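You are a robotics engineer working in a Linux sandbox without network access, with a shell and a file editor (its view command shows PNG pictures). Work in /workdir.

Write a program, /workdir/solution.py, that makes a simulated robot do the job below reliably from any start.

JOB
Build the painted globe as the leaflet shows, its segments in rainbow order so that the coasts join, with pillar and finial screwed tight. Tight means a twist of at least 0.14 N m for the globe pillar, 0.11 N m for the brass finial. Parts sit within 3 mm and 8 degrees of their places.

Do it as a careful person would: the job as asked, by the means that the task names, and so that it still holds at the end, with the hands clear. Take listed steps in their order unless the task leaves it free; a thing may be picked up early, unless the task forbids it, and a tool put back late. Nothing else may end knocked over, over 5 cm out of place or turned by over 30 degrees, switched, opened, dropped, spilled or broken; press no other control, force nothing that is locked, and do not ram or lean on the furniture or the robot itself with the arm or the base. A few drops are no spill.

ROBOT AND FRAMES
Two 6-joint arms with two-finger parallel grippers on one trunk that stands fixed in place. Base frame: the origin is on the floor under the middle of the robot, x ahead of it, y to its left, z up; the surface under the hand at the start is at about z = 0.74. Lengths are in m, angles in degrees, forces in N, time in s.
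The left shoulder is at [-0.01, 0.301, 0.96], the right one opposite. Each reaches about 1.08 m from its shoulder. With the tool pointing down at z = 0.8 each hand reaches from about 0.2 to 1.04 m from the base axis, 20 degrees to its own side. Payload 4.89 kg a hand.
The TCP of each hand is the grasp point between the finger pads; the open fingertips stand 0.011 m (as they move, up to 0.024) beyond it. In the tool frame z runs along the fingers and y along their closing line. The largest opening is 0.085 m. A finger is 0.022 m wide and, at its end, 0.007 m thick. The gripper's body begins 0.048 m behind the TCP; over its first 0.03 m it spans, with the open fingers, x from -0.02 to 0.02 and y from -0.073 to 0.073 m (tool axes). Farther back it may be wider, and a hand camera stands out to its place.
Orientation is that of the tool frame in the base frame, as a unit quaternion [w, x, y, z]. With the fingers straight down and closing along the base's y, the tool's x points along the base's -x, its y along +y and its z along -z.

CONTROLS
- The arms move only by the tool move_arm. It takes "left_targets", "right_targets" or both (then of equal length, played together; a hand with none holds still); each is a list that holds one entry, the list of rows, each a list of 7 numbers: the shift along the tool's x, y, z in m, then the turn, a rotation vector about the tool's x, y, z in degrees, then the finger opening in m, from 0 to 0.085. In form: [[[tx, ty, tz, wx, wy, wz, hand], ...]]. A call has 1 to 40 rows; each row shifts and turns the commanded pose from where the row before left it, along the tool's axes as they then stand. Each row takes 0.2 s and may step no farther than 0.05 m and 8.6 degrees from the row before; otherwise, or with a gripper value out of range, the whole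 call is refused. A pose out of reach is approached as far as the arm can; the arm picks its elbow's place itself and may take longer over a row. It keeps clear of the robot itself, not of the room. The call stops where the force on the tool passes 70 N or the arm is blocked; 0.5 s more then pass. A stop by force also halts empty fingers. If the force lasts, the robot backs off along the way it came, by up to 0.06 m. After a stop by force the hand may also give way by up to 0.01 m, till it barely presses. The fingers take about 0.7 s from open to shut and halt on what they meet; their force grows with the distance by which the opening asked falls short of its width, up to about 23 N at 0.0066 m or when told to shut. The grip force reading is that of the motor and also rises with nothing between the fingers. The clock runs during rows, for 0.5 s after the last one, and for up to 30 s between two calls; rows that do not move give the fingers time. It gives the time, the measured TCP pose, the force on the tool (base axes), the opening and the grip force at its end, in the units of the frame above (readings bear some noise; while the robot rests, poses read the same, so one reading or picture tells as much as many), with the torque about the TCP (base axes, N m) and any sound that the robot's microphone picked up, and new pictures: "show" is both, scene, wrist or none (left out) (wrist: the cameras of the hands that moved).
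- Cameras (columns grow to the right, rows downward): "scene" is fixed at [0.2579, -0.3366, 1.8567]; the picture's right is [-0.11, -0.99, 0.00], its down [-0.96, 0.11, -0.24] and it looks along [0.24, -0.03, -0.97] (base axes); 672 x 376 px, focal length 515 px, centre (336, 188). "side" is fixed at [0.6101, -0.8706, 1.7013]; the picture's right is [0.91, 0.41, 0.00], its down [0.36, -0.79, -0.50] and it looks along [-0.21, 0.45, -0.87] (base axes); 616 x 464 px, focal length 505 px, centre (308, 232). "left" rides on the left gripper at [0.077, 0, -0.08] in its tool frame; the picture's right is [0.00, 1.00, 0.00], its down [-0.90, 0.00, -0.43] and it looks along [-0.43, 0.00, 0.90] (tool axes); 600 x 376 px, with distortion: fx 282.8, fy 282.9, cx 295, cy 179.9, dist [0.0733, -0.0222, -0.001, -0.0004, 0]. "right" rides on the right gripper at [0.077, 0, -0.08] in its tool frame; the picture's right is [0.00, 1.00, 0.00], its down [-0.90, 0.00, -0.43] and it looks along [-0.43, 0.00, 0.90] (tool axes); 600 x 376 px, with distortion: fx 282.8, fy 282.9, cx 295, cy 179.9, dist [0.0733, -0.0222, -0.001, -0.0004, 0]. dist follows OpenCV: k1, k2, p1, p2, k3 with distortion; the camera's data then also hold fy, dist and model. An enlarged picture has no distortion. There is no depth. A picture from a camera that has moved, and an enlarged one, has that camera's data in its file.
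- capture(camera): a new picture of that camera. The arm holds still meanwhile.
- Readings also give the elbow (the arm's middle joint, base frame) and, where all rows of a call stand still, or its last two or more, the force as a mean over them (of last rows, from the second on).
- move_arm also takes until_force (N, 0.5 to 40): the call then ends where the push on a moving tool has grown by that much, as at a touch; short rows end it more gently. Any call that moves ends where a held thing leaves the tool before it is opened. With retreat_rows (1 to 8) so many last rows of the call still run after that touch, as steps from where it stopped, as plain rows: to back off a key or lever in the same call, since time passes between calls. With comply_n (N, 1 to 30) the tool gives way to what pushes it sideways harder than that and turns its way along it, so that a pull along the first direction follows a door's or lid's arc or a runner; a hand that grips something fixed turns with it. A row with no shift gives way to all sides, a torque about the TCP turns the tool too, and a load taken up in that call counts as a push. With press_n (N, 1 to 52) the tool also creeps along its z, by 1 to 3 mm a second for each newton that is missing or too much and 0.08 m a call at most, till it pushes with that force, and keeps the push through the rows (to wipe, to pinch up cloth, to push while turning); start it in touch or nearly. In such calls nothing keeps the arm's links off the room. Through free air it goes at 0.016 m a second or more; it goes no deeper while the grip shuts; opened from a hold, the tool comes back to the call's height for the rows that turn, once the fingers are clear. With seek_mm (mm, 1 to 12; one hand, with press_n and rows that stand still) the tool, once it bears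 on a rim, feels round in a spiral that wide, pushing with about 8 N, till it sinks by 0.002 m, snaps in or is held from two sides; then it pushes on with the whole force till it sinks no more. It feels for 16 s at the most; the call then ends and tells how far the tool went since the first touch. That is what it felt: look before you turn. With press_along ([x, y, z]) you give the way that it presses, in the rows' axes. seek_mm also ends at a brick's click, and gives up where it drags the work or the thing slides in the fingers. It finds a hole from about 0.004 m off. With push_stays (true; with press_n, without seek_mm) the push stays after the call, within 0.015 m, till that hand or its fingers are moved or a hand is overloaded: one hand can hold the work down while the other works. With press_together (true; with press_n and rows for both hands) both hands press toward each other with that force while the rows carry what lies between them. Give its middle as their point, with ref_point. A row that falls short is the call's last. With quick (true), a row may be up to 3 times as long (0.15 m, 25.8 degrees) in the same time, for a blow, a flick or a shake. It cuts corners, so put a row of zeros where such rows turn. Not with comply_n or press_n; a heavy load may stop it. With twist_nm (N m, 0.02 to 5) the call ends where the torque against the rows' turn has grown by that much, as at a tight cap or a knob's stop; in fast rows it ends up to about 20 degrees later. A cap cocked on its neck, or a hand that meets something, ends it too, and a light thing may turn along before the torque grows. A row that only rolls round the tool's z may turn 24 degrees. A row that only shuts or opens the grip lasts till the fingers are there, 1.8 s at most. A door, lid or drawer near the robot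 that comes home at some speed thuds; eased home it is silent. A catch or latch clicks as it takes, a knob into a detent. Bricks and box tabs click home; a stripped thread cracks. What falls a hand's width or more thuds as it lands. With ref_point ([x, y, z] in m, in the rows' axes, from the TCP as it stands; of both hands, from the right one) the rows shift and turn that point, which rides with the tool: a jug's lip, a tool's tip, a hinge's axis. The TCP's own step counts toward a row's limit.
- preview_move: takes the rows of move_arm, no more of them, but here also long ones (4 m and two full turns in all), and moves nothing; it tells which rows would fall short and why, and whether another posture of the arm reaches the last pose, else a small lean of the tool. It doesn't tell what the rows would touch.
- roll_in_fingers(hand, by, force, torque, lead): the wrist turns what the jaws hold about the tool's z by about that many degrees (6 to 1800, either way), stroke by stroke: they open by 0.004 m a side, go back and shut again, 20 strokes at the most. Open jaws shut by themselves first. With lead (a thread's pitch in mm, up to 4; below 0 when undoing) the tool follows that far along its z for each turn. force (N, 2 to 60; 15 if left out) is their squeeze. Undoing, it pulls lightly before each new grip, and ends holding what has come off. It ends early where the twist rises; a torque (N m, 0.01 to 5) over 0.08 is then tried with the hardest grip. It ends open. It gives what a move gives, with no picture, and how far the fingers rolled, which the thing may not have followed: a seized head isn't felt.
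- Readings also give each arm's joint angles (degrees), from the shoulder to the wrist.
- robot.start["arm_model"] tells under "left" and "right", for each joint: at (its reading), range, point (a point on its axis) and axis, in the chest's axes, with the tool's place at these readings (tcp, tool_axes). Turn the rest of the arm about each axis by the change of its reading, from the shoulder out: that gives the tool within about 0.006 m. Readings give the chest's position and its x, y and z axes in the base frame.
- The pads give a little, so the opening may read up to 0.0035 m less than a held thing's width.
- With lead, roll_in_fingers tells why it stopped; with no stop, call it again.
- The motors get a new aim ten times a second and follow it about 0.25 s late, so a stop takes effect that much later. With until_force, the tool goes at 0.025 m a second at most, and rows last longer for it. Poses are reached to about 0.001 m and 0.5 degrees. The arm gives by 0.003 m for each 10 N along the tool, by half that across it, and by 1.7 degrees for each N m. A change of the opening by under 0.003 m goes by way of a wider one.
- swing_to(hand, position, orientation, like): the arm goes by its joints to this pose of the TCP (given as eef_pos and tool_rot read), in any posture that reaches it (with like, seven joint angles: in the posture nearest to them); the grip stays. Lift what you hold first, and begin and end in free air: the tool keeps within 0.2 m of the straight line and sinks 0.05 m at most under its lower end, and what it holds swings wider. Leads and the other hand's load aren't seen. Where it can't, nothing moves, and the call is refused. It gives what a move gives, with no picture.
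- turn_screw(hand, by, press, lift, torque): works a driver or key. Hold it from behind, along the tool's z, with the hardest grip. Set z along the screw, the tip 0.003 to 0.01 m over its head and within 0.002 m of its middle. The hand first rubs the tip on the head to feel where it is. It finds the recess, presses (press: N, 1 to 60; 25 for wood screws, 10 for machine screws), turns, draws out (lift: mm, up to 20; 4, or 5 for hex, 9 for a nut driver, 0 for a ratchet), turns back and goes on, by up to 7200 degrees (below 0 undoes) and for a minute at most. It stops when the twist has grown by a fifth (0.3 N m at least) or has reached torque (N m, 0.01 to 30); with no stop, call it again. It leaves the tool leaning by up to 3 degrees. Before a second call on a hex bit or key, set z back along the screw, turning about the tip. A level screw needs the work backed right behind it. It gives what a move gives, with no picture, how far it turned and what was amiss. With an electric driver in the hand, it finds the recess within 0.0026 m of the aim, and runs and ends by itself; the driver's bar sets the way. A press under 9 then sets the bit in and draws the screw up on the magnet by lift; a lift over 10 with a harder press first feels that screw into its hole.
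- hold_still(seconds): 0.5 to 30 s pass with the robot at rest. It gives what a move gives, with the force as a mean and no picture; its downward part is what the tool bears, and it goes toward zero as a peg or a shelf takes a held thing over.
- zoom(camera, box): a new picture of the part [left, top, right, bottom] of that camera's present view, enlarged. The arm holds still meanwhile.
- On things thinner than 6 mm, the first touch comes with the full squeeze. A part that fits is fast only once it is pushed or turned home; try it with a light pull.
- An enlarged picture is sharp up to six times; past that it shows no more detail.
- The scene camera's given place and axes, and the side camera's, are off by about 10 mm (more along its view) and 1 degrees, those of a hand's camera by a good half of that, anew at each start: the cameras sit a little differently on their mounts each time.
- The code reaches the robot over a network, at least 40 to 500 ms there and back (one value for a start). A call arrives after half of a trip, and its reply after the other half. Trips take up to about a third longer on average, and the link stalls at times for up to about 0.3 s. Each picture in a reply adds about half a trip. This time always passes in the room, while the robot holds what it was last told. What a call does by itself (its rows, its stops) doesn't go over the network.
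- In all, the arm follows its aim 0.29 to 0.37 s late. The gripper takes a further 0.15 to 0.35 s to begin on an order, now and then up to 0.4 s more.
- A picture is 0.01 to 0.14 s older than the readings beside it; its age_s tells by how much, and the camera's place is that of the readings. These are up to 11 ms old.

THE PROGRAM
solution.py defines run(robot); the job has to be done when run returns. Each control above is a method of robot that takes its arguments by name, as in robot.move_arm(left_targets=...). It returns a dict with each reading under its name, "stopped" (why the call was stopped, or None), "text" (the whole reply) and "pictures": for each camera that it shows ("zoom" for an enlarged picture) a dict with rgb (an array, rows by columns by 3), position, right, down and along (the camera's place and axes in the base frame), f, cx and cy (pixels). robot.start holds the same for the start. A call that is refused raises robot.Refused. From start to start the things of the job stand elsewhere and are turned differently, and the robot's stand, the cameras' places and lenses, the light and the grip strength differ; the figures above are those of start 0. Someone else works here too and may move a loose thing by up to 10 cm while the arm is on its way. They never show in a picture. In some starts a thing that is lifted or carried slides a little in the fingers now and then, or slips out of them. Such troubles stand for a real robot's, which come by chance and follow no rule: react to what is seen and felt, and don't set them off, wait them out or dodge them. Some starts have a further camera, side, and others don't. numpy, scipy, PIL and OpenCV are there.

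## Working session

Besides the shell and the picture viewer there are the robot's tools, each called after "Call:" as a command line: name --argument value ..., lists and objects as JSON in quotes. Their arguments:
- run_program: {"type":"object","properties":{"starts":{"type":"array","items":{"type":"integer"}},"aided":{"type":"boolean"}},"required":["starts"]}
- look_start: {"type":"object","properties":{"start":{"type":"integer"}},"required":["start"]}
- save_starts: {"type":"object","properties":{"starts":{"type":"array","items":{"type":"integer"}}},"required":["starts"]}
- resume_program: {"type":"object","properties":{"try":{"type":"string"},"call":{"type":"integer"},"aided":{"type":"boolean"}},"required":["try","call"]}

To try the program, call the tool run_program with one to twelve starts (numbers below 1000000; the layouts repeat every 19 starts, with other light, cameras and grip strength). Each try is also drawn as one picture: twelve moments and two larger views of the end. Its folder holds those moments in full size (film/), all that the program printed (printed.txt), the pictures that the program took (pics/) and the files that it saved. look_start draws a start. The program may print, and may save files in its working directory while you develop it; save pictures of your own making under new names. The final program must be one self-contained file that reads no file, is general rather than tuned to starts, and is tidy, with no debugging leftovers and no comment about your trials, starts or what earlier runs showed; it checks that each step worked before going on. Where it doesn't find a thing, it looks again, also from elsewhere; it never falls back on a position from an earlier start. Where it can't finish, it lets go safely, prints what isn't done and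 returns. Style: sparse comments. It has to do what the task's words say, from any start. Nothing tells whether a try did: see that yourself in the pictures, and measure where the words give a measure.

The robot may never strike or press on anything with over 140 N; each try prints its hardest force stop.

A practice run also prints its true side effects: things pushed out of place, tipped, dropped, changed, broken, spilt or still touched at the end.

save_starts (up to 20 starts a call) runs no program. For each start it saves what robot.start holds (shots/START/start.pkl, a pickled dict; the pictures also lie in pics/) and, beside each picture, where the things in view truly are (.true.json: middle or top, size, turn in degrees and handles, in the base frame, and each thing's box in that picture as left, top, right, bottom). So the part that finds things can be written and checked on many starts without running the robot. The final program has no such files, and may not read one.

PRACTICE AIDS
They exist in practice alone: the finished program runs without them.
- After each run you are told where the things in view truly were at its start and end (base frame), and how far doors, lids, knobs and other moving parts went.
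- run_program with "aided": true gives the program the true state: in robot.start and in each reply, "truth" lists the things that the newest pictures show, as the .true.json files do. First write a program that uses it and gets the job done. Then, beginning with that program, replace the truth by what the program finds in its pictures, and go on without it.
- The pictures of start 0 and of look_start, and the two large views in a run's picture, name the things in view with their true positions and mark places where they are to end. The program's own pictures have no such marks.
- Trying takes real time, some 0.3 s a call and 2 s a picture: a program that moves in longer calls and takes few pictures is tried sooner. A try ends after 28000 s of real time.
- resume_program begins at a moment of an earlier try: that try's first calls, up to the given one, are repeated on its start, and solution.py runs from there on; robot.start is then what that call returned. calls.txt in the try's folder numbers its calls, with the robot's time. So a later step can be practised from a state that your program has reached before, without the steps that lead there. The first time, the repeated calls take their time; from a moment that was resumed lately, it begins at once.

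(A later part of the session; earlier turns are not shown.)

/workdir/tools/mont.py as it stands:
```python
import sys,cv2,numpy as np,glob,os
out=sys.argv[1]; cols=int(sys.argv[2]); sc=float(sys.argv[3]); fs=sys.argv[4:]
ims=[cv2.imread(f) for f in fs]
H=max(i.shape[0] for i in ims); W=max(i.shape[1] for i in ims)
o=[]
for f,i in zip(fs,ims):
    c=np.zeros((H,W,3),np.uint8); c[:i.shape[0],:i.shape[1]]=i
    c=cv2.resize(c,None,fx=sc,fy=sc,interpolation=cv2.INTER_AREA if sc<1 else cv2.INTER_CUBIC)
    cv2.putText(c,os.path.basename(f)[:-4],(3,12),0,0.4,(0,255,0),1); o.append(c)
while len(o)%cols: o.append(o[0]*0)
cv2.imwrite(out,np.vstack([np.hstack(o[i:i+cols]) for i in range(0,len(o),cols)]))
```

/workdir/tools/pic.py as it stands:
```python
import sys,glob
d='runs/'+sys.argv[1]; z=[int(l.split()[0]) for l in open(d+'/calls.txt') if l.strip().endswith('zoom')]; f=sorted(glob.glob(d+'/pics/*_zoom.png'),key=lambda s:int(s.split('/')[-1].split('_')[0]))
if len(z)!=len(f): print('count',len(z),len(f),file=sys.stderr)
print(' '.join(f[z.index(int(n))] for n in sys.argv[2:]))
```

Call:
run_program --starts '[114,124,125,126,127,128,129,130,131,132,133,134]'

```text
start 114: the program ran to its end; ended at 2195 s after 1155 calls; force stops 0; side effects: none; picture: runs/033_start114/film.png
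truly, at the start (base frame, m): weighted globe foot middle [0.543, -0.27, 0.757], turned 86.0 degrees; south cap middle [0.389, -0.166, 0.793], turned 9.0 degrees; red globe segment middle [0.797, -0.015, 0.771], turned 22.0 degrees; orange globe segment middle [0.685, -0.66, 0.79], turned 39.0 degrees; yellow globe segment middle [0.375, -0.305, 0.79], turned 90.0 degrees; green globe segment middle [0.66, 0.062, 0.755], turned -146.0 degrees; teal globe segment middle [0.43, -0.652, 0.79], turned 77.0 degrees; blue globe segment middle [0.419, -0.059, 0.799], turned 177.0 degrees; purple globe segment middle [0.335, 0.033, 0.79], turned -58.0 degrees; pink globe segment middle [0.536, -0.666, 0.79], turned -74.0 degrees; north cap middle [0.403, -0.436, 0.761], turned -87.0 degrees; globe pillar middle [0.473, 0.039, 0.84], turned -34.0 degrees; brass finial middle [0.573, -0.143, 0.754], turned -143.0 degrees; drying board middle [0.497, -0.55, 0.749], turned -90.0 degrees; drying board middle [0.497, -0.05, 0.749], turned -90.0 degrees; green tree wheel middle [0.512, 0.15, 0.748], turned -163.0 degrees
truly, at the end (base frame, m): weighted globe foot middle [0.558, -0.253, 0.757], turned 49.0 degrees; south cap middle [0.558, -0.253, 0.855], turned -3.0 degrees; red globe segment middle [0.529, -0.28, 0.874], turned -137.0 degrees; orange globe segment middle [0.557, -0.293, 0.874], turned -92.0 degrees; yellow globe segment middle [0.585, -0.283, 0.874], turned -47.0 degrees; green globe segment middle [0.598, -0.255, 0.874], turned -2.0 degrees; teal globe segment middle [0.588, -0.226, 0.874], turned 42.0 degrees; blue globe segment middle [0.561, -0.213, 0.874], turned 87.0 degrees; purple globe segment middle [0.532, -0.223, 0.874], turned 132.0 degrees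; pink globe segment middle [0.519, -0.251, 0.874], turned 177.0 degrees; north cap middle [0.558, -0.253, 0.931], turned -92.0 degrees; globe pillar middle [0.558, -0.253, 0.862], turned -64.0 degrees; brass finial middle [0.558, -0.253, 0.967], turned 4.0 degrees; drying board middle [0.497, -0.05, 0.749], turned -90.0 degrees; black spacer middle [0.427, 0.13, 0.744], turned -180.0 degrees
The pillar holds a twist of 0.24 N m.
Looking again: blue does not go into its place
The finial holds a twist of 0.15 N m.
The globe is built.

start 124: the program ran to its end; ended at 1016 s after 569 calls; force stops 0; side effects: none; picture: runs/033_start124/film.png
truly, at the start (base frame, m): weighted globe foot middle [0.497, -0.25, 0.757], turned -90.0 degrees; south cap middle [0.398, -0.111, 0.793], turned -91.0 degrees; red globe segment middle [0.486, 0.031, 0.799], turned -79.0 degrees; orange globe segment middle [0.509, -0.463, 0.799], turned -20.0 degrees; yellow globe segment middle [0.343, -0.519, 0.799], turned -82.0 degrees; green globe segment middle [0.598, -0.09, 0.779], turned 159.0 degrees; teal globe segment middle [0.438, -0.632, 0.79], turned 143.0 degrees; blue globe segment middle [0.337, 0.145, 0.771], turned 134.0 degrees; purple globe segment middle [0.651, 0.087, 0.755], turned -9.0 degrees; pink globe segment middle [0.625, -0.253, 0.79], turned -51.0 degrees; north cap middle [0.373, -0.367, 0.761], turned -92.0 degrees; globe pillar middle [0.575, -0.134, 0.84], turned 132.0 degrees; brass finial middle [0.654, -0.414, 0.754], turned 33.0 degrees; drying board middle [0.497, -0.5, 0.749], turned -90.0 degrees; drying board middle [0.506, 0.015, 0.749], turned -97.0 degrees; black spacer middle [0.427, 0.18, 0.744], turned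 -180.0 degrees
truly, at the end (base frame, m): weighted globe foot middle [0.498, -0.253, 0.757], turned -108.0 degrees; south cap middle [0.498, -0.253, 0.855], turned -91.0 degrees; red globe segment middle [0.47, -0.281, 0.874], turned -135.0 degrees; orange globe segment middle [0.498, -0.293, 0.874], turned -90.0 degrees; yellow globe segment middle [0.526, -0.282, 0.874], turned -46.0 degrees; green globe segment middle [0.538, -0.254, 0.874], turned -1.0 degrees; teal globe segment middle [0.527, -0.226, 0.874], turned 43.0 degrees; blue globe segment middle [0.337, 0.145, 0.771], turned 134.0 degrees; purple globe segment middle [0.651, 0.087, 0.755], turned -9.0 degrees; pink globe segment middle [0.625, -0.253, 0.79], turned -51.0 degrees; north cap middle [0.373, -0.367, 0.761], turned -92.0 degrees; globe pillar middle [0.498, -0.253, 0.862], turned 122.0 degrees; brass finial middle [0.654, -0.414, 0.754], turned 33.0 degrees; black spacer middle [0.427, 0.18, 0.744], turned -180.0 degrees; large thumb nut middle [0.397, 0.35, 0.747], turned 180.0 degrees; roller handle middle [0.467, 0.292, 0.791], turned -152.0 degrees
Looking again: the foot's stud is not where it was seen
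The pillar holds a twist of 0.21 N m.
Looking again: the fingers met something at blue
Looking again: the arm fell short
Looking again: the arm fell short
Looking again: the arm fell short
Looking again: the arm fell short
Looking again: the arm fell short
Looking again: the arm fell short
Looking again: the arm fell short
the arm fell short
Not done: blue, purple, pink, north, finial

start 125: the program ran to its end; ended at 1546 s after 752 calls; force stops 0; side effects: none; picture: runs/033_start125/film.png
truly, at the start (base frame, m): weighted globe foot middle [0.454, -0.263, 0.757], turned -95.0 degrees; south cap middle [0.34, -0.119, 0.793], turned -87.0 degrees; red globe segment middle [0.368, 0.102, 0.79], turned 89.0 degrees; orange globe segment middle [0.625, -0.596, 0.79], turned 73.0 degrees; yellow globe segment middle [0.507, -0.405, 0.79], turned -75.0 degrees; green globe segment middle [0.542, -0.127, 0.79], turned -176.0 degrees; teal globe segment middle [0.394, -0.612, 0.79], turned -179.0 degrees; blue globe segment middle [0.561, 0.087, 0.79], turned -34.0 degrees; purple globe segment middle [0.512, -0.035, 0.799], turned -81.0 degrees; pink globe segment middle [0.415, -0.398, 0.79], turned -124.0 degrees; north cap middle [0.309, -0.271, 0.761], turned -93.0 degrees; globe pillar middle [0.442, -0.131, 0.84], turned -59.0 degrees; brass finial middle [0.564, -0.332, 0.754], turned 83.0 degrees; drying board middle [0.447, -0.5, 0.749], turned -90.0 degrees; drying board middle [0.441, -0.003, 0.749], turned -90.0 degrees; leaflet middle [0.757, -0.27, 0.873], turned -96.0 degrees
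truly, at the end (base frame, m): weighted globe foot middle [0.459, -0.267, 0.757], turned -127.0 degrees; south cap middle [0.46, -0.267, 0.855], turned -89.0 degrees; red globe segment middle [0.432, -0.296, 0.874], turned -134.0 degrees; orange globe segment middle [0.46, -0.307, 0.874], turned -88.0 degrees; yellow globe segment middle [0.489, -0.295, 0.874], turned -44.0 degrees; green globe segment middle [0.5, -0.267, 0.874], turned 1.0 degrees; teal globe segment middle [0.488, -0.238, 0.874], turned 46.0 degrees; blue globe segment middle [0.459, -0.228, 0.874], turned 91.0 degrees; purple globe segment middle [0.431, -0.24, 0.874], turned 136.0 degrees; pink globe segment middle [0.42, -0.269, 0.874], turned -179.0 degrees; north cap middle [0.459, -0.267, 0.931], turned -93.0 degrees; globe pillar middle [0.459, -0.267, 0.862], turned -83.0 degrees; brass finial middle [0.459, -0.267, 0.967], turned 69.0 degrees; drying board middle [0.447, -0.5, 0.749], turned -90.0 degrees
The pillar holds a twist of 0.22 N m.
The finial holds a twist of 0.16 N m.
The globe is built.

start 126: the program ran to its end; ended at 1518 s after 851 calls; force stops 0; side effects: none; picture: runs/033_start126/film.png
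truly, at the start (base frame, m): weighted globe foot middle [0.547, -0.35, 0.757], turned -90.0 degrees; south cap middle [0.447, -0.23, 0.793], turned -90.0 degrees; red globe segment middle [0.436, -0.119, 0.799], turned -10.0 degrees; orange globe segment middle [0.459, -0.673, 0.79], turned 147.0 degrees; yellow globe segment middle [0.424, -0.366, 0.79], turned 84.0 degrees; green globe segment middle [0.557, 0.008, 0.755], turned 7.0 degrees; teal globe segment middle [0.658, -0.403, 0.79], turned 4.0 degrees; blue globe segment middle [0.501, 0.0, 0.79], turned 60.0 degrees; purple globe segment middle [0.665, -0.222, 0.79], turned -173.0 degrees; pink globe segment middle [0.717, -0.689, 0.79], turned -21.0 degrees; north cap middle [0.455, -0.481, 0.761], turned -92.0 degrees; globe pillar middle [0.547, -0.196, 0.84], turned -18.0 degrees; brass finial middle [0.711, -0.307, 0.754], turned 41.0 degrees; drying board middle [0.547, -0.1, 0.749], turned -90.0 degrees; green tree wheel middle [0.562, 0.1, 0.748], turned -163.0 degrees; black spacer middle [0.477, 0.08, 0.744], turned 180.0 degrees
truly, at the end (base frame, m): weighted globe foot middle [0.547, -0.349, 0.757], turned -97.0 degrees; south cap middle [0.547, -0.349, 0.855], turned -93.0 degrees; red globe segment middle [0.518, -0.376, 0.874], turned -137.0 degrees; orange globe segment middle [0.545, -0.389, 0.874], turned -92.0 degrees; yellow globe segment middle [0.573, -0.379, 0.874], turned -48.0 degrees; green globe segment middle [0.586, -0.351, 0.874], turned -3.0 degrees; teal globe segment middle [0.576, -0.323, 0.874], turned 42.0 degrees; blue globe segment middle [0.549, -0.31, 0.874], turned 87.0 degrees; purple globe segment middle [0.52, -0.32, 0.874], turned 132.0 degrees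; pink globe segment middle [0.507, -0.347, 0.874], turned 177.0 degrees; north cap middle [0.546, -0.349, 0.931], turned -92.0 degrees; globe pillar middle [0.547, -0.349, 0.862], turned -18.0 degrees; brass finial middle [0.547, -0.349, 0.967], turned 47.0 degrees
The pillar holds a twist of 0.19 N m.
Looking again: orange slipped out of the fingers
The finial holds a twist of 0.16 N m.
The globe is built.

start 127: the program ran to its end; ended at 1541 s after 773 calls; force stops 0; side effects: none; picture: runs/033_start127/film.png
truly, at the start (base frame, m): weighted globe foot middle [0.606, -0.261, 0.757], turned 67.0 degrees; south cap middle [0.43, -0.18, 0.793], turned -78.0 degrees; red globe segment middle [0.449, 0.059, 0.79], turned -162.0 degrees; orange globe segment middle [0.513, -0.669, 0.79], turned -164.0 degrees; yellow globe segment middle [0.445, -0.301, 0.79], turned -169.0 degrees; green globe segment middle [0.641, -0.121, 0.79], turned 93.0 degrees; teal globe segment middle [0.686, -0.573, 0.799], turned 24.0 degrees; blue globe segment middle [0.782, -0.03, 0.79], turned -60.0 degrees; purple globe segment middle [0.549, 0.045, 0.79], turned -125.0 degrees; pink globe segment middle [0.443, -0.576, 0.799], turned 29.0 degrees; north cap middle [0.443, -0.427, 0.761], turned -96.0 degrees; globe pillar middle [0.574, -0.466, 0.84], turned -71.0 degrees; brass finial middle [0.6, -0.409, 0.754], turned -76.0 degrees; drying board middle [0.547, -0.05, 0.749], turned -90.0 degrees; drying board middle [0.547, -0.55, 0.749], turned -90.0 degrees; black spacer middle [0.477, 0.13, 0.744], turned -180.0 degrees
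truly, at the end (base frame, m): weighted globe foot middle [0.606, -0.262, 0.757], turned 65.0 degrees; south cap middle [0.606, -0.262, 0.855], turned -79.0 degrees; red globe segment middle [0.583, -0.295, 0.874], turned -125.0 degrees; orange globe segment middle [0.613, -0.301, 0.874], turned -79.0 degrees; yellow globe segment middle [0.639, -0.284, 0.874], turned -34.0 degrees; green globe segment middle [0.645, -0.255, 0.874], turned 11.0 degrees; teal globe segment middle [0.629, -0.229, 0.874], turned 55.0 degrees; blue globe segment middle [0.599, -0.223, 0.874], turned 100.0 degrees; purple globe segment middle [0.573, -0.24, 0.874], turned 146.0 degrees; pink globe segment middle [0.566, -0.269, 0.874], turned -170.0 degrees; north cap middle [0.606, -0.262, 0.931], turned -95.0 degrees; globe pillar middle [0.606, -0.262, 0.862], turned -64.0 degrees; brass finial middle [0.606, -0.262, 0.967], turned -111.0 degrees; drying board middle [0.547, -0.55, 0.749], turned -90.0 degrees
The pillar holds a twist of 0.21 N m.
Looking again: finial has been moved
The finial holds a twist of 0.17 N m.
The globe is built.

start 128: the program ran to its end; ended at 1327 s after 774 calls; force stops 0; side effects: none; picture: runs/033_start128/film.png
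truly, at the start (base frame, m): weighted globe foot middle [0.547, -0.3, 0.757], turned -90.0 degrees; south cap middle [0.439, -0.168, 0.793], turned -87.0 degrees; red globe segment middle [0.457, -0.04, 0.799], turned 149.0 degrees; orange globe segment middle [0.559, -0.468, 0.79], turned 2.0 degrees; yellow globe segment middle [0.41, -0.293, 0.79], turned 131.0 degrees; green globe segment middle [0.644, -0.179, 0.79], turned -44.0 degrees; teal globe segment middle [0.425, -0.615, 0.799], turned 25.0 degrees; blue globe segment middle [0.468, 0.058, 0.79], turned 59.0 degrees; purple globe segment middle [0.789, -0.006, 0.79], turned -132.0 degrees; pink globe segment middle [0.668, -0.296, 0.79], turned -112.0 degrees; north cap middle [0.441, -0.46, 0.761], turned -99.0 degrees; globe pillar middle [0.567, -0.183, 0.84], turned -88.0 degrees; brass finial middle [0.609, -0.404, 0.754], turned 96.0 degrees; drying board middle [0.547, -0.05, 0.749], turned -90.0 degrees; drying board middle [0.575, -0.592, 0.749], turned -93.0 degrees; black spacer middle [0.477, 0.13, 0.744], turned -180.0 degrees
truly, at the end (base frame, m): weighted globe foot middle [0.547, -0.302, 0.757], turned -93.0 degrees; south cap middle [0.547, -0.302, 0.855], turned -90.0 degrees; red globe segment middle [0.518, -0.33, 0.874], turned -135.0 degrees; orange globe segment middle [0.546, -0.342, 0.874], turned -90.0 degrees; yellow globe segment middle [0.574, -0.33, 0.874], turned -46.0 degrees; green globe segment middle [0.586, -0.302, 0.874], turned 0.0 degrees; teal globe segment middle [0.575, -0.274, 0.874], turned 45.0 degrees; blue globe segment middle [0.547, -0.262, 0.874], turned 90.0 degrees; purple globe segment middle [0.519, -0.274, 0.874], turned 135.0 degrees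; pink globe segment middle [0.506, -0.302, 0.874], turned -180.0 degrees; north cap middle [0.546, -0.302, 0.931], turned -90.0 degrees; globe pillar middle [0.547, -0.302, 0.862], turned -82.0 degrees; brass finial middle [0.547, -0.302, 0.967], turned 103.0 degrees; leaflet middle [0.83, -0.297, 0.873], turned -92.0 degrees; drying board middle [0.575, -0.592, 0.749], turned -93.0 degrees
Looking again: pink has been moved
The pillar holds a twist of 0.20 N m.
The finial holds a twist of 0.15 N m.
The globe is built.

start 129: the program ran to its end; ended at 1577 s after 850 calls; force stops 0; side effects: none; picture: runs/033_start129/film.png
truly, at the start (base frame, m): weighted globe foot middle [0.516, -0.314, 0.757], turned -95.0 degrees; south cap middle [0.371, -0.31, 0.793], turned 77.0 degrees; red globe segment middle [0.599, -0.013, 0.79], turned -159.0 degrees; orange globe segment middle [0.629, -0.335, 0.79], turned 3.0 degrees; yellow globe segment middle [0.6, -0.624, 0.799], turned -97.0 degrees; green globe segment middle [0.472, -0.185, 0.79], turned 79.0 degrees; teal globe segment middle [0.524, -0.725, 0.79], turned 115.0 degrees; blue globe segment middle [0.496, 0.011, 0.79], turned -119.0 degrees; purple globe segment middle [0.415, 0.002, 0.79], turned -88.0 degrees; pink globe segment middle [0.394, -0.712, 0.79], turned 154.0 degrees; north cap middle [0.41, -0.469, 0.761], turned -109.0 degrees; globe pillar middle [0.539, -0.438, 0.84], turned 155.0 degrees; brass finial middle [0.641, -0.695, 0.754], turned 154.0 degrees; drying board middle [0.497, -0.6, 0.749], turned -90.0 degrees; drying board middle [0.497, -0.1, 0.749], turned -90.0 degrees; black spacer middle [0.427, 0.08, 0.744], turned -180.0 degrees
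truly, at the end (base frame, m): weighted globe foot middle [0.517, -0.314, 0.757], turned -97.0 degrees; south cap middle [0.518, -0.314, 0.855], turned 71.0 degrees; red globe segment middle [0.482, -0.331, 0.874], turned -154.0 degrees; orange globe segment middle [0.505, -0.351, 0.874], turned -109.0 degrees; yellow globe segment middle [0.535, -0.35, 0.874], turned -64.0 degrees; green globe segment middle [0.555, -0.327, 0.874], turned -19.0 degrees; teal globe segment middle [0.554, -0.296, 0.874], turned 26.0 degrees; blue globe segment middle [0.531, -0.277, 0.874], turned 72.0 degrees; purple globe segment middle [0.5, -0.279, 0.874], turned 116.0 degrees; pink globe segment middle [0.48, -0.301, 0.874], turned 161.0 degrees; north cap middle [0.518, -0.314, 0.931], turned -114.0 degrees; globe pillar middle [0.517, -0.314, 0.862], turned 157.0 degrees; brass finial middle [0.517, -0.314, 0.966], turned 148.0 degrees; leaflet middle [0.814, -0.372, 0.873], turned -100.0 degrees; drying board middle [0.497, -0.1, 0.749], turned -90.0 degrees
The pillar holds a twist of 0.22 N m.
Looking again: orange slipped out of the fingers
The finial holds a twist of 0.17 N m.
The globe is built.

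start 130: the program ran to its end; ended at 1460 s after 851 calls; force stops 0; side effects: none; picture: runs/033_start130/film.png
truly, at the start (base frame, m): weighted globe foot middle [0.588, -0.432, 0.757], turned -178.0 degrees; south cap middle [0.438, -0.165, 0.793], turned -89.0 degrees; red globe segment middle [0.536, 0.058, 0.79], turned 173.0 degrees; orange globe segment middle [0.763, -0.612, 0.79], turned -157.0 degrees; yellow globe segment middle [0.432, -0.643, 0.771], turned -111.0 degrees; green globe segment middle [0.552, -0.136, 0.776], turned -116.0 degrees; teal globe segment middle [0.513, -0.674, 0.79], turned -10.0 degrees; blue globe segment middle [0.47, -0.056, 0.799], turned 72.0 degrees; purple globe segment middle [0.604, -0.242, 0.79], turned -76.0 degrees; pink globe segment middle [0.502, -0.312, 0.79], turned -146.0 degrees; north cap middle [0.441, -0.424, 0.761], turned -88.0 degrees; globe pillar middle [0.701, -0.321, 0.84], turned -61.0 degrees; brass finial middle [0.538, -0.168, 0.754], turned 38.0 degrees; drying board middle [0.547, -0.549, 0.749], turned -90.0 degrees; drying board middle [0.547, -0.05, 0.749], turned -90.0 degrees; black spacer middle [0.477, 0.13, 0.744], turned -180.0 degrees
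truly, at the end (base frame, m): weighted globe foot middle [0.59, -0.433, 0.757], turned 171.0 degrees; south cap middle [0.589, -0.433, 0.855], turned -91.0 degrees; red globe segment middle [0.56, -0.461, 0.874], turned -136.0 degrees; orange globe segment middle [0.588, -0.473, 0.874], turned -92.0 degrees; yellow globe segment middle [0.617, -0.463, 0.874], turned -46.0 degrees; green globe segment middle [0.629, -0.434, 0.874], turned -1.0 degrees; teal globe segment middle [0.618, -0.406, 0.874], turned 43.0 degrees; blue globe segment middle [0.59, -0.394, 0.874], turned 88.0 degrees; purple globe segment middle [0.562, -0.405, 0.874], turned 133.0 degrees; pink globe segment middle [0.549, -0.432, 0.874], turned 179.0 degrees; north cap middle [0.59, -0.433, 0.931], turned -93.0 degrees; globe pillar middle [0.59, -0.433, 0.862], turned -63.0 degrees; brass finial middle [0.59, -0.433, 0.967], turned 45.0 degrees; drying board middle [0.547, -0.549, 0.749], turned -90.0 degrees
The pillar holds a twist of 0.18 N m.
Looking again: orange has been moved
The finial holds a twist of 0.17 N m.
The globe is built.

start 131: the program ran to its end; ended at 1769 s after 966 calls; force stops 0; side effects: none; picture: runs/033_start131/film.png
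truly, at the start (base frame, m): weighted globe foot middle [0.497, -0.4, 0.757], turned -90.0 degrees; south cap middle [0.408, -0.263, 0.793], turned -2.0 degrees; red globe segment middle [0.44, -0.058, 0.79], turned -92.0 degrees; orange globe segment middle [0.636, -0.563, 0.77], turned 144.0 degrees; yellow globe segment middle [0.434, -0.763, 0.79], turned 1.0 degrees; green globe segment middle [0.577, -0.163, 0.799], turned 47.0 degrees; teal globe segment middle [0.597, -0.78, 0.79], turned 77.0 degrees; blue globe segment middle [0.379, -0.366, 0.79], turned -8.0 degrees; purple globe segment middle [0.731, -0.131, 0.79], turned -54.0 degrees; pink globe segment middle [0.424, -0.66, 0.799], turned 115.0 degrees; north cap middle [0.406, -0.53, 0.761], turned -90.0 degrees; globe pillar middle [0.609, -0.33, 0.84], turned 66.0 degrees; brass finial middle [0.531, -0.254, 0.754], turned 73.0 degrees; drying board middle [0.483, -0.648, 0.749], turned -90.0 degrees; green tree wheel middle [0.512, 0.05, 0.748], turned -163.0 degrees; yellow road wheel middle [0.607, 0.08, 0.748], turned -129.0 degrees
truly, at the end (base frame, m): weighted globe foot middle [0.493, -0.403, 0.757], turned -96.0 degrees; south cap middle [0.493, -0.403, 0.855], turned -4.0 degrees; red globe segment middle [0.463, -0.429, 0.874], turned -139.0 degrees; orange globe segment middle [0.49, -0.442, 0.874], turned -94.0 degrees; yellow globe segment middle [0.519, -0.433, 0.874], turned -49.0 degrees; green globe segment middle [0.533, -0.406, 0.874], turned -3.0 degrees; teal globe segment middle [0.523, -0.377, 0.874], turned 42.0 degrees; blue globe segment middle [0.496, -0.364, 0.874], turned 86.0 degrees; purple globe segment middle [0.825, -0.185, 0.77], turned -154.0 degrees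; pink globe segment middle [0.424, -0.66, 0.799], turned 115.0 degrees; north cap middle [0.406, -0.53, 0.761], turned -90.0 degrees; globe pillar middle [0.493, -0.403, 0.862], turned 70.0 degrees; brass finial middle [0.531, -0.254, 0.754], turned 73.0 degrees; drying board middle [0.483, -0.648, 0.749], turned -90.0 degrees; lighthouse tower middle [0.558, 0.684, 0.762], turned -175.0 degrees; leaflet middle [0.773, -0.411, 0.873], turned -89.0 degrees
The pillar holds a twist of 0.18 N m.
Looking again: purple has been moved
Looking again: purple was not found
Looking again: purple was not found
Looking again: purple was not found
Looking again: purple was not found
Looking again: purple was not found
Looking again: purple was not found
Looking again: purple was not found
Not done: purple, pink, north, finial

start 132: the program ran to its end; ended at 1421 s after 749 calls; force stops 0; side effects: none; picture: runs/033_start132/film.png
truly, at the start (base frame, m): weighted globe foot middle [0.556, -0.196, 0.757], turned -113.0 degrees; south cap middle [0.357, -0.141, 0.793], turned 91.0 degrees; red globe segment middle [0.398, -0.021, 0.799], turned 114.0 degrees; orange globe segment middle [0.629, -0.343, 0.79], turned -6.0 degrees; yellow globe segment middle [0.381, -0.473, 0.799], turned -84.0 degrees; green globe segment middle [0.522, 0.111, 0.79], turned -97.0 degrees; teal globe segment middle [0.537, -0.411, 0.79], turned 83.0 degrees; blue globe segment middle [0.585, -0.021, 0.799], turned 161.0 degrees; purple globe segment middle [0.628, 0.105, 0.79], turned 62.0 degrees; pink globe segment middle [0.662, -0.605, 0.79], turned 70.0 degrees; north cap middle [0.417, -0.355, 0.761], turned -93.0 degrees; globe pillar middle [0.433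, -0.244, 0.84], turned -83.0 degrees; brass finial middle [0.744, -0.541, 0.754], turned 7.0 degrees; drying board middle [0.497, 0.0, 0.749], turned -90.0 degrees; drying board middle [0.497, -0.5, 0.749], turned -90.0 degrees; green tree wheel middle [0.512, 0.2, 0.748], turned -163.0 degrees
truly, at the end (base frame, m): weighted globe foot middle [0.557, -0.197, 0.757], turned -114.0 degrees; south cap middle [0.557, -0.197, 0.855], turned 87.0 degrees; red globe segment middle [0.528, -0.224, 0.874], turned -138.0 degrees; orange globe segment middle [0.555, -0.237, 0.874], turned -93.0 degrees; yellow globe segment middle [0.583, -0.227, 0.874], turned -48.0 degrees; green globe segment middle [0.597, -0.199, 0.874], turned -2.0 degrees; teal globe segment middle [0.587, -0.171, 0.874], turned 42.0 degrees; blue globe segment middle [0.559, -0.158, 0.874], turned 86.0 degrees; purple globe segment middle [0.531, -0.168, 0.874], turned 132.0 degrees; pink globe segment middle [0.517, -0.195, 0.874], turned 177.0 degrees; north cap middle [0.557, -0.197, 0.931], turned -95.0 degrees; globe pillar middle [0.557, -0.197, 0.862], turned -77.0 degrees; brass finial middle [0.557, -0.197, 0.966], turned 4.0 degrees; drying board middle [0.497, 0.0, 0.749], turned -90.0 degrees; red hill wheel middle [0.497, 0.48, 0.748], turned -146.0 degrees
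The pillar holds a twist of 0.20 N m.
The finial holds a twist of 0.17 N m.
The globe is built.

start 133: the program ran to its end; ended at 1396 s after 738 calls; force stops 0; side effects: none; picture: runs/033_start133/film.png
truly, at the start (base frame, m): weighted globe foot middle [0.543, -0.27, 0.757], turned 86.0 degrees; south cap middle [0.389, -0.166, 0.793], turned 9.0 degrees; red globe segment middle [0.797, -0.015, 0.771], turned 22.0 degrees; orange globe segment middle [0.685, -0.66, 0.79], turned 39.0 degrees; yellow globe segment middle [0.375, -0.305, 0.79], turned 90.0 degrees; green globe segment middle [0.66, 0.062, 0.755], turned -146.0 degrees; teal globe segment middle [0.43, -0.652, 0.79], turned 77.0 degrees; blue globe segment middle [0.419, -0.059, 0.799], turned 177.0 degrees; purple globe segment middle [0.335, 0.033, 0.79], turned -58.0 degrees; pink globe segment middle [0.536, -0.666, 0.79], turned -74.0 degrees; north cap middle [0.403, -0.436, 0.761], turned -87.0 degrees; globe pillar middle [0.473, 0.039, 0.84], turned -34.0 degrees; brass finial middle [0.573, -0.143, 0.754], turned -143.0 degrees; drying board middle [0.497, -0.05, 0.749], turned -90.0 degrees; drying board middle [0.497, -0.55, 0.749], turned -90.0 degrees; green tree wheel middle [0.512, 0.15, 0.748], turned -163.0 degrees
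truly, at the end (base frame, m): weighted globe foot middle [0.543, -0.271, 0.757], turned 84.0 degrees; south cap middle [0.544, -0.271, 0.855], turned 7.0 degrees; red globe segment middle [0.519, -0.302, 0.874], turned -128.0 degrees; orange globe segment middle [0.548, -0.31, 0.874], turned -83.0 degrees; yellow globe segment middle [0.575, -0.296, 0.874], turned -38.0 degrees; green globe segment middle [0.583, -0.267, 0.874], turned 7.0 degrees; teal globe segment middle [0.568, -0.24, 0.874], turned 52.0 degrees; blue globe segment middle [0.539, -0.232, 0.874], turned 97.0 degrees; purple globe segment middle [0.513, -0.246, 0.874], turned 142.0 degrees; pink globe segment middle [0.504, -0.276, 0.874], turned -173.0 degrees; north cap middle [0.543, -0.271, 0.931], turned -88.0 degrees; globe pillar middle [0.543, -0.271, 0.862], turned -26.0 degrees; brass finial middle [0.543, -0.271, 0.967], turned -137.0 degrees; drying board middle [0.497, -0.55, 0.749], turned -90.0 degrees
The pillar holds a twist of 0.20 N m.
The finial holds a twist of 0.19 N m.
The globe is built.

start 134: the program ran to its end; ended at 1440 s after 804 calls; force stops 0; side effects: none; picture: runs/033_start134/film.png
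truly, at the start (base frame, m): weighted globe foot middle [0.499, -0.237, 0.757], turned 4.0 degrees; south cap middle [0.354, -0.183, 0.793], turned -170.0 degrees; red globe segment middle [0.626, -0.142, 0.79], turned -20.0 degrees; orange globe segment middle [0.629, -0.278, 0.79], turned 163.0 degrees; yellow globe segment middle [0.481, -0.604, 0.79], turned -26.0 degrees; green globe segment middle [0.494, 0.081, 0.79], turned 120.0 degrees; teal globe segment middle [0.505, -0.491, 0.799], turned -119.0 degrees; blue globe segment middle [0.508, -0.111, 0.79], turned 131.0 degrees; purple globe segment middle [0.684, 0.056, 0.77], turned 156.0 degrees; pink globe segment middle [0.617, -0.618, 0.79], turned -165.0 degrees; north cap middle [0.397, -0.37, 0.761], turned -90.0 degrees; globe pillar middle [0.519, -0.392, 0.84], turned 158.0 degrees; brass finial middle [0.587, -0.375, 0.754], turned 147.0 degrees; drying board middle [0.498, -0.492, 0.749], turned -89.0 degrees; drying board middle [0.475, -0.029, 0.749], turned -91.0 degrees; green tree wheel middle [0.512, 0.2, 0.748], turned -163.0 degrees
truly, at the end (base frame, m): weighted globe foot middle [0.498, -0.238, 0.757], turned 2.0 degrees; south cap middle [0.499, -0.238, 0.855], turned -175.0 degrees; red globe segment middle [0.473, -0.268, 0.874], turned -130.0 degrees; orange globe segment middle [0.502, -0.278, 0.874], turned -86.0 degrees; yellow globe segment middle [0.529, -0.263, 0.874], turned -40.0 degrees; green globe segment middle [0.538, -0.235, 0.874], turned 5.0 degrees; teal globe segment middle [0.525, -0.208, 0.874], turned 49.0 degrees; blue globe segment middle [0.496, -0.198, 0.874], turned 95.0 degrees; purple globe segment middle [0.468, -0.212, 0.874], turned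 140.0 degrees; pink globe segment middle [0.459, -0.241, 0.874], turned -175.0 degrees; north cap middle [0.498, -0.238, 0.931], turned -94.0 degrees; globe pillar middle [0.498, -0.238, 0.862], turned 167.0 degrees; brass finial middle [0.498, -0.238, 0.967], turned 148.0 degrees; leaflet middle [0.827, -0.234, 0.873], turned -83.0 degrees; drying board middle [0.498, -0.492, 0.749], turned -89.0 degrees; red hill wheel middle [0.497, 0.48, 0.748], turned -146.0 degrees
The pillar holds a twist of 0.18 N m.
The finial holds a twist of 0.21 N m.
The globe is built.
```

```bash
cd /workdir; tail -40 runs/033_start124/calls.txt | paste - - - -; cat > tools/sv.py <<'E'
import sys,re
for d in sys.argv[1:]:
    L=[l.split() for l in open(f'runs/{d}/calls.txt')]; s=''.join(l[3][0] for l in L)
    M=list(re.finditer('(mz){14,}',s)); print(d,[(m.start()+1,m.end()) for m in M])
    for m in M[1:3]: print('  ',m.start()-44,s[m.start()-45:m.start()],[i+1 for i in range(m.start()-45,m.start()) if s[i]=='z'])
E
python tools/sv.py 033_start131 033_start114; cat src/h_plan.py | sed -n 19,92p
```

```text
530 968.6 s move_arm	531 968.8 s zoom	532 969.1 s preview_move	533 973.9 s move_arm
534 974.0 s zoom	535 974.4 s preview_move	536 978.4 s move_arm	537 978.5 s zoom
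538 979.2 s preview_move	539 979.5 s preview_move	540 979.8 s preview_move	541 980.1 s preview_move
542 980.4 s preview_move	543 980.7 s preview_move	544 981.0 s preview_move	545 981.2 s preview_move
546 981.5 s preview_move	547 981.8 s preview_move	548 991.3 s move_arm	549 993.3 s move_arm
550 993.6 s zoom	551 995.1 s move_arm	552 996.2 s hold_still	553 997.2 s move_arm
554 1000.0 s move_arm	555 1001.1 s hold_still	556 1002.1 s move_arm	557 1003.3 s hold_still
558 1004.2 s move_arm	559 1005.5 s hold_still	560 1006.4 s move_arm	561 1007.6 s hold_still
562 1008.6 s move_arm	563 1009.7 s hold_still	564 1010.7 s move_arm	565 1011.9 s hold_still
566 1012.8 s move_arm	567 1014.0 s hold_still	568 1015.0 s move_arm	569 1016.2 s hold_still
033_start131 [(5, 40), (546, 581), (610, 645), (665, 700), (720, 755), (784, 819), (839, 874), (894, 929)]
   501 zpmzpmzmmmpmmzzmmmmmmmmpmzpmzpmzpmzpmzpmzpmzm [501, 504, 507, 514, 515, 526, 529, 532, 535, 538, 541, 544]
   565 zmzmzmzmzmzmzmzmzpmzpmzpmzpmzpmzpmzpmzpmzpmzm [565, 567, 569, 571, 573, 575, 577, 579, 581, 584, 587, 590, 593, 596, 599, 602, 605, 608]
033_start114 [(5, 40), (702, 737)]
   657 mmmmmzzmmmmmmzzmmmmmmmzzmmmmmmzzmmmmmmpmmmmmm [662, 663, 670, 671, 679, 680, 687, 688]
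class Planner:
    OVERHEAD, CARRY = 0.32, 0.122
    # Parts that right themselves when they are let go with up to this lean.
    RIGHTING = dict(south=40, finial=22)

    def __init__(self, arm, room):
        self.arm, self.room = arm, room

    def supposing(self, name, pose=None):
        """A planner for the same room with this part elsewhere, or gone."""
        room = copy.copy(self.room)
        room.parts = {other: place for other, place in {**room.parts, name: pose}.items() if place}
        return Planner(self.arm, room)

    def clearance(self, tool, opening, without=(), load=None):
        """How far the arm, the hand and the load (points in the tool frame) keep from everything."""
        posture = self.arm.posture(tool, 0)
        if not posture:
            return -1.0
        centres, radii = hand_shell(opening)
        links, load = along(posture[1], 0.03)[0], np.empty((0, 3)) if load is None else load
        centres = np.vstack([tool(centres), links, tool(load)])
        radii = np.r_[radii, np.full(len(links), 0.066), np.zeros(len(load))]
        gaps = np.minimum(self.room.distance(centres, without, within=0.1), self.room.above_clutter(centres)) - radii
        wrist_housing = self.room.distance(along(posture[1][1:3], 0.03)[0], without, table=False, within=0.12) - 0.092
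        return min(gaps.min(), wrist_housing.min())

    def can_enter(self, tool, opening, without=()):
        way = [tool, tool.backed(0.015)] + [tool.backed(0.035).shifted(UP * z) for z in (0, 0.03, 0.06, 0.1)]
        return all(map(self.arm.posture, way)) and all(self.clearance(pose, opening, without) > 0 for pose in way)

    def raised(self, tool, z):
        heights = np.arange(z, tool.p[2], -0.015)
        return next((tool.at_height(h) for h in heights if self.arm.posture(tool.at_height(h + 3 * MM))), tool)

    def routes(self, start, goal, opening, load=None, without=()):
        """Ways up, across and down that clear everything, the lowest first."""
        lowest = hand_shell(opening)[0] if load is None else np.vstack([hand_shell(opening)[0], load])
        for height in self.room.table + self.CARRY + np.arange(0 if load is not None else 0.02, 0.22, 0.03):
            a, b = (self.raised(tool, height - (lowest @ tool.R[2]).min()) for tool in (start, goal))
            for bow in (0, 0.05, -0.05, 0.1, -0.1, 0.16, -0.16):
                way = self.arm.path(a, b, bow)
                if not way or bow and load is not None and not all(map(self.room.over_table, way)):
                    continue
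                if all(self.clearance(tool, opening, without, load) > 8 * MM for tool in way):
                    yield [a, *way, goal]

    def viewpoints(self, points, without, taken):
        """Poses overhead from which the camera sees the points, from directions well apart from the views taken."""
        target, options = (points.min(axis=0) + points.max(axis=0)) / 2, []
        z = max(self.room.table + self.OVERHEAD, points[:, 2].max() + 0.13)
        points = points[::len(points) // 30 + 1]
        for azimuth, lean in itertools.product(range(0, 360, 30), (32, 22, 10)):
            sight = rot_z(azimuth) @ rot_y(lean) @ UP
            eye = target + sight * (z - CAMERA.p[2] - target[2]) / sight[2]
            seen = np.mean(self.room.in_sight(eye, points) & unhidden(points, eye, self.room.bodies(*without)))
            for yaw in range(0, 360, 30):
                tool = Pose(eye, tool_down(yaw, 6)) @ Pose(-CAMERA.p)
                q = (tool @ CAMERA).local(points)
                at, posture = LENS_CENTRE + FOCAL * q[:, :2] / q[:, 2:], self.arm.posture(tool)
                if posture and posture[0][0] > Arm.LEAST_SWING + 7 and self.arm.posture(tool.shifted(UP * 0.01)):
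                    framed = np.mean(((at > 12) & (at < (585, 235))).all(axis=1))
                    options.append((tool, sight, posture[0][3], seen * framed))

        def merit(option):
            tool, sight, roll, seen = option
            apart = min([np.linalg.norm(sight - unit(view.pose.p - target)) for view in taken] or [1.5 - sight[2]])
            return 2 * seen + apart - np.linalg.norm(tool.p - self.arm.aim.p) / 2 - abs(roll - self.arm.roll) / 800

        while options:
            best = max(options, key=merit)[0]
            yield best
            options = [option for option in options if np.linalg.norm(option[0].p - best.p) > 0.05]
```

View /workdir/runs/033_start124/film.png

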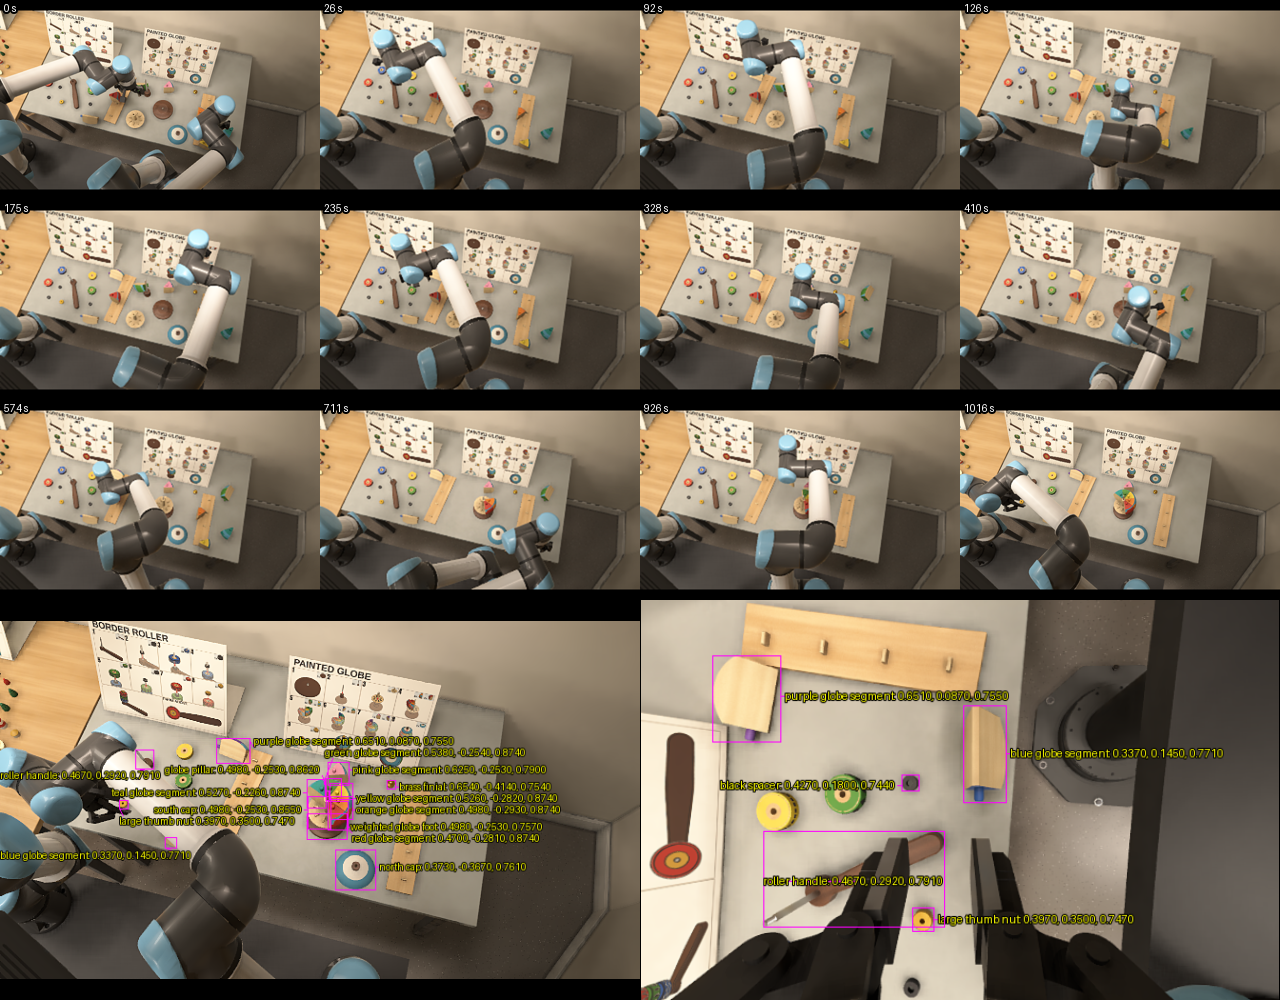

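```bash
cd /workdir; cat > solution.py <<'E'
import numpy as np
from scipy.spatial.transform import Rotation
def show(tag,r):
    print(tag,{k:r[k] for k in r if k.startswith('right_') and k[6:] in('eef_pos','tool_rot','contact_force','wrist_torque','gripper_width','joint angles','elbow') or k in('left_contact_force','left_elbow','left_eef_pos')},r.get('stopped'))
def run(robot):
    s=robot.start; show('start',s); w,x,y,z=s['right_tool_rot']; R=Rotation.from_quat([x,y,z,w]).as_matrix(); print(R.round(2))
    robot.capture(camera='scene'); robot.capture(camera='right')
    try: robot.capture(camera='side')
    except Exception as e: print(e)
    show('still',robot.hold_still(seconds=1))
    print(robot.preview_move(right_targets=[[[*map(float,R[2]*.02),0,0,0,0.026]]*12])['text'][:900])
E
```

```text
(no output)
```

Call:
resume_program --try "033_start124" --call 551

```text
start 124: the program ran to its end; ended at 998 s after 5 calls; force stops 0; side effects: none; picture: runs/034_start124/film.png
truly, at the start (base frame, m): weighted globe foot middle [0.497, -0.25, 0.757], turned -90.0 degrees; south cap middle [0.398, -0.111, 0.793], turned -91.0 degrees; red globe segment middle [0.486, 0.031, 0.799], turned -79.0 degrees; orange globe segment middle [0.509, -0.463, 0.799], turned -20.0 degrees; yellow globe segment middle [0.343, -0.519, 0.799], turned -82.0 degrees; green globe segment middle [0.598, -0.09, 0.779], turned 159.0 degrees; teal globe segment middle [0.438, -0.632, 0.79], turned 143.0 degrees; blue globe segment middle [0.337, 0.145, 0.771], turned 134.0 degrees; purple globe segment middle [0.651, 0.087, 0.755], turned -9.0 degrees; pink globe segment middle [0.625, -0.253, 0.79], turned -51.0 degrees; north cap middle [0.373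, -0.367, 0.761], turned -92.0 degrees; globe pillar middle [0.575, -0.134, 0.84], turned 132.0 degrees; brass finial middle [0.654, -0.414, 0.754], turned 33.0 degrees; drying board middle [0.497, -0.5, 0.749], turned -90.0 degrees; drying board middle [0.506, 0.015, 0.749], turned -97.0 degrees; black spacer middle [0.427, 0.18, 0.744], turned -180.0 degrees
truly, at the end (base frame, m): weighted globe foot middle [0.498, -0.253, 0.757], turned -108.0 degrees; south cap middle [0.498, -0.253, 0.855], turned -91.0 degrees; red globe segment middle [0.47, -0.281, 0.874], turned -135.0 degrees; orange globe segment middle [0.498, -0.293, 0.874], turned -90.0 degrees; yellow globe segment middle [0.526, -0.282, 0.874], turned -46.0 degrees; green globe segment middle [0.538, -0.254, 0.874], turned -1.0 degrees; teal globe segment middle [0.527, -0.226, 0.874], turned 43.0 degrees; blue globe segment middle [0.337, 0.145, 0.771], turned 134.0 degrees; purple globe segment middle [0.651, 0.087, 0.755], turned -9.0 degrees; pink globe segment middle [0.625, -0.253, 0.79], turned -51.0 degrees; north cap middle [0.373, -0.367, 0.761], turned -92.0 degrees; globe pillar middle [0.498, -0.253, 0.862], turned 122.0 degrees; brass finial middle [0.654, -0.414, 0.754], turned 33.0 degrees; black spacer middle [0.427, 0.18, 0.744], turned -180.0 degrees; large thumb nut middle [0.397, 0.35, 0.747], turned 180.0 degrees; roller handle middle [0.467, 0.292, 0.791], turned -152.0 degrees
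start {'left_eef_pos': [0.3594, 0.6231, 1.1471], 'left_contact_force': [0.2, 0.3, 0.6], 'left_elbow': [-0.0227, 0.2892, 1.3556], 'right_eef_pos': [0.3243, 0.2126, 0.8289], 'right_tool_rot': [0.075, 0.698, -0.682, 0.205], 'right_contact_force': [-0.1, -0.1, 0.0], 'right_wrist_torque': [0.02, 0.01, 0.0], 'right_gripper_width': 0.0249, 'right_joint angles': [63.0, 45.5, 0.0, 72.3, 101.8, 109.8, -25.6], 'right_elbow': [0.1926, -0.147, 1.2595]} None
[[-0.01 -0.98  0.18]
 [-0.92 -0.06 -0.38]
 [ 0.39 -0.17 -0.9 ]]
still {'left_eef_pos': [0.3594, 0.6231, 1.1472], 'left_contact_force': [0.1, 0.5, -0.3], 'left_elbow': [-0.0227, 0.2892, 1.3556], 'right_eef_pos': [0.3244, 0.2125, 0.829], 'right_tool_rot': [0.075, 0.698, -0.682, 0.205], 'right_contact_force': [0.8, 0.0, 0.1], 'right_wrist_torque': [-0.01, 0.0, -0.02], 'right_gripper_width': 0.0249, 'right_joint angles': [63.0, 45.5, 0.0, 72.3, 101.8, 109.8, -25.6], 'right_elbow': [0.1926, -0.147, 1.2595]} None
right hand would fall short: row 10, 11, 12 (row 10: the arm would meet the other arm; short by 0.014 m and 0.0 degrees; no clear posture reaches the last pose from here; it does with the tool turned by [11.0, 10.0, -2.0] degrees about the base axes)
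```

```bash
cd /workdir; ls runs/034_start124/pics; python tools/mont.py o.png 3 0.85 runs/034_start124/pics/*.png $(python tools/pic.py 033_start131 541 544 584 587 590 593 596)
```

```text
603_scene.json
603_scene.png
604_right.json
604_right.png
605_side.json
605_side.png
```

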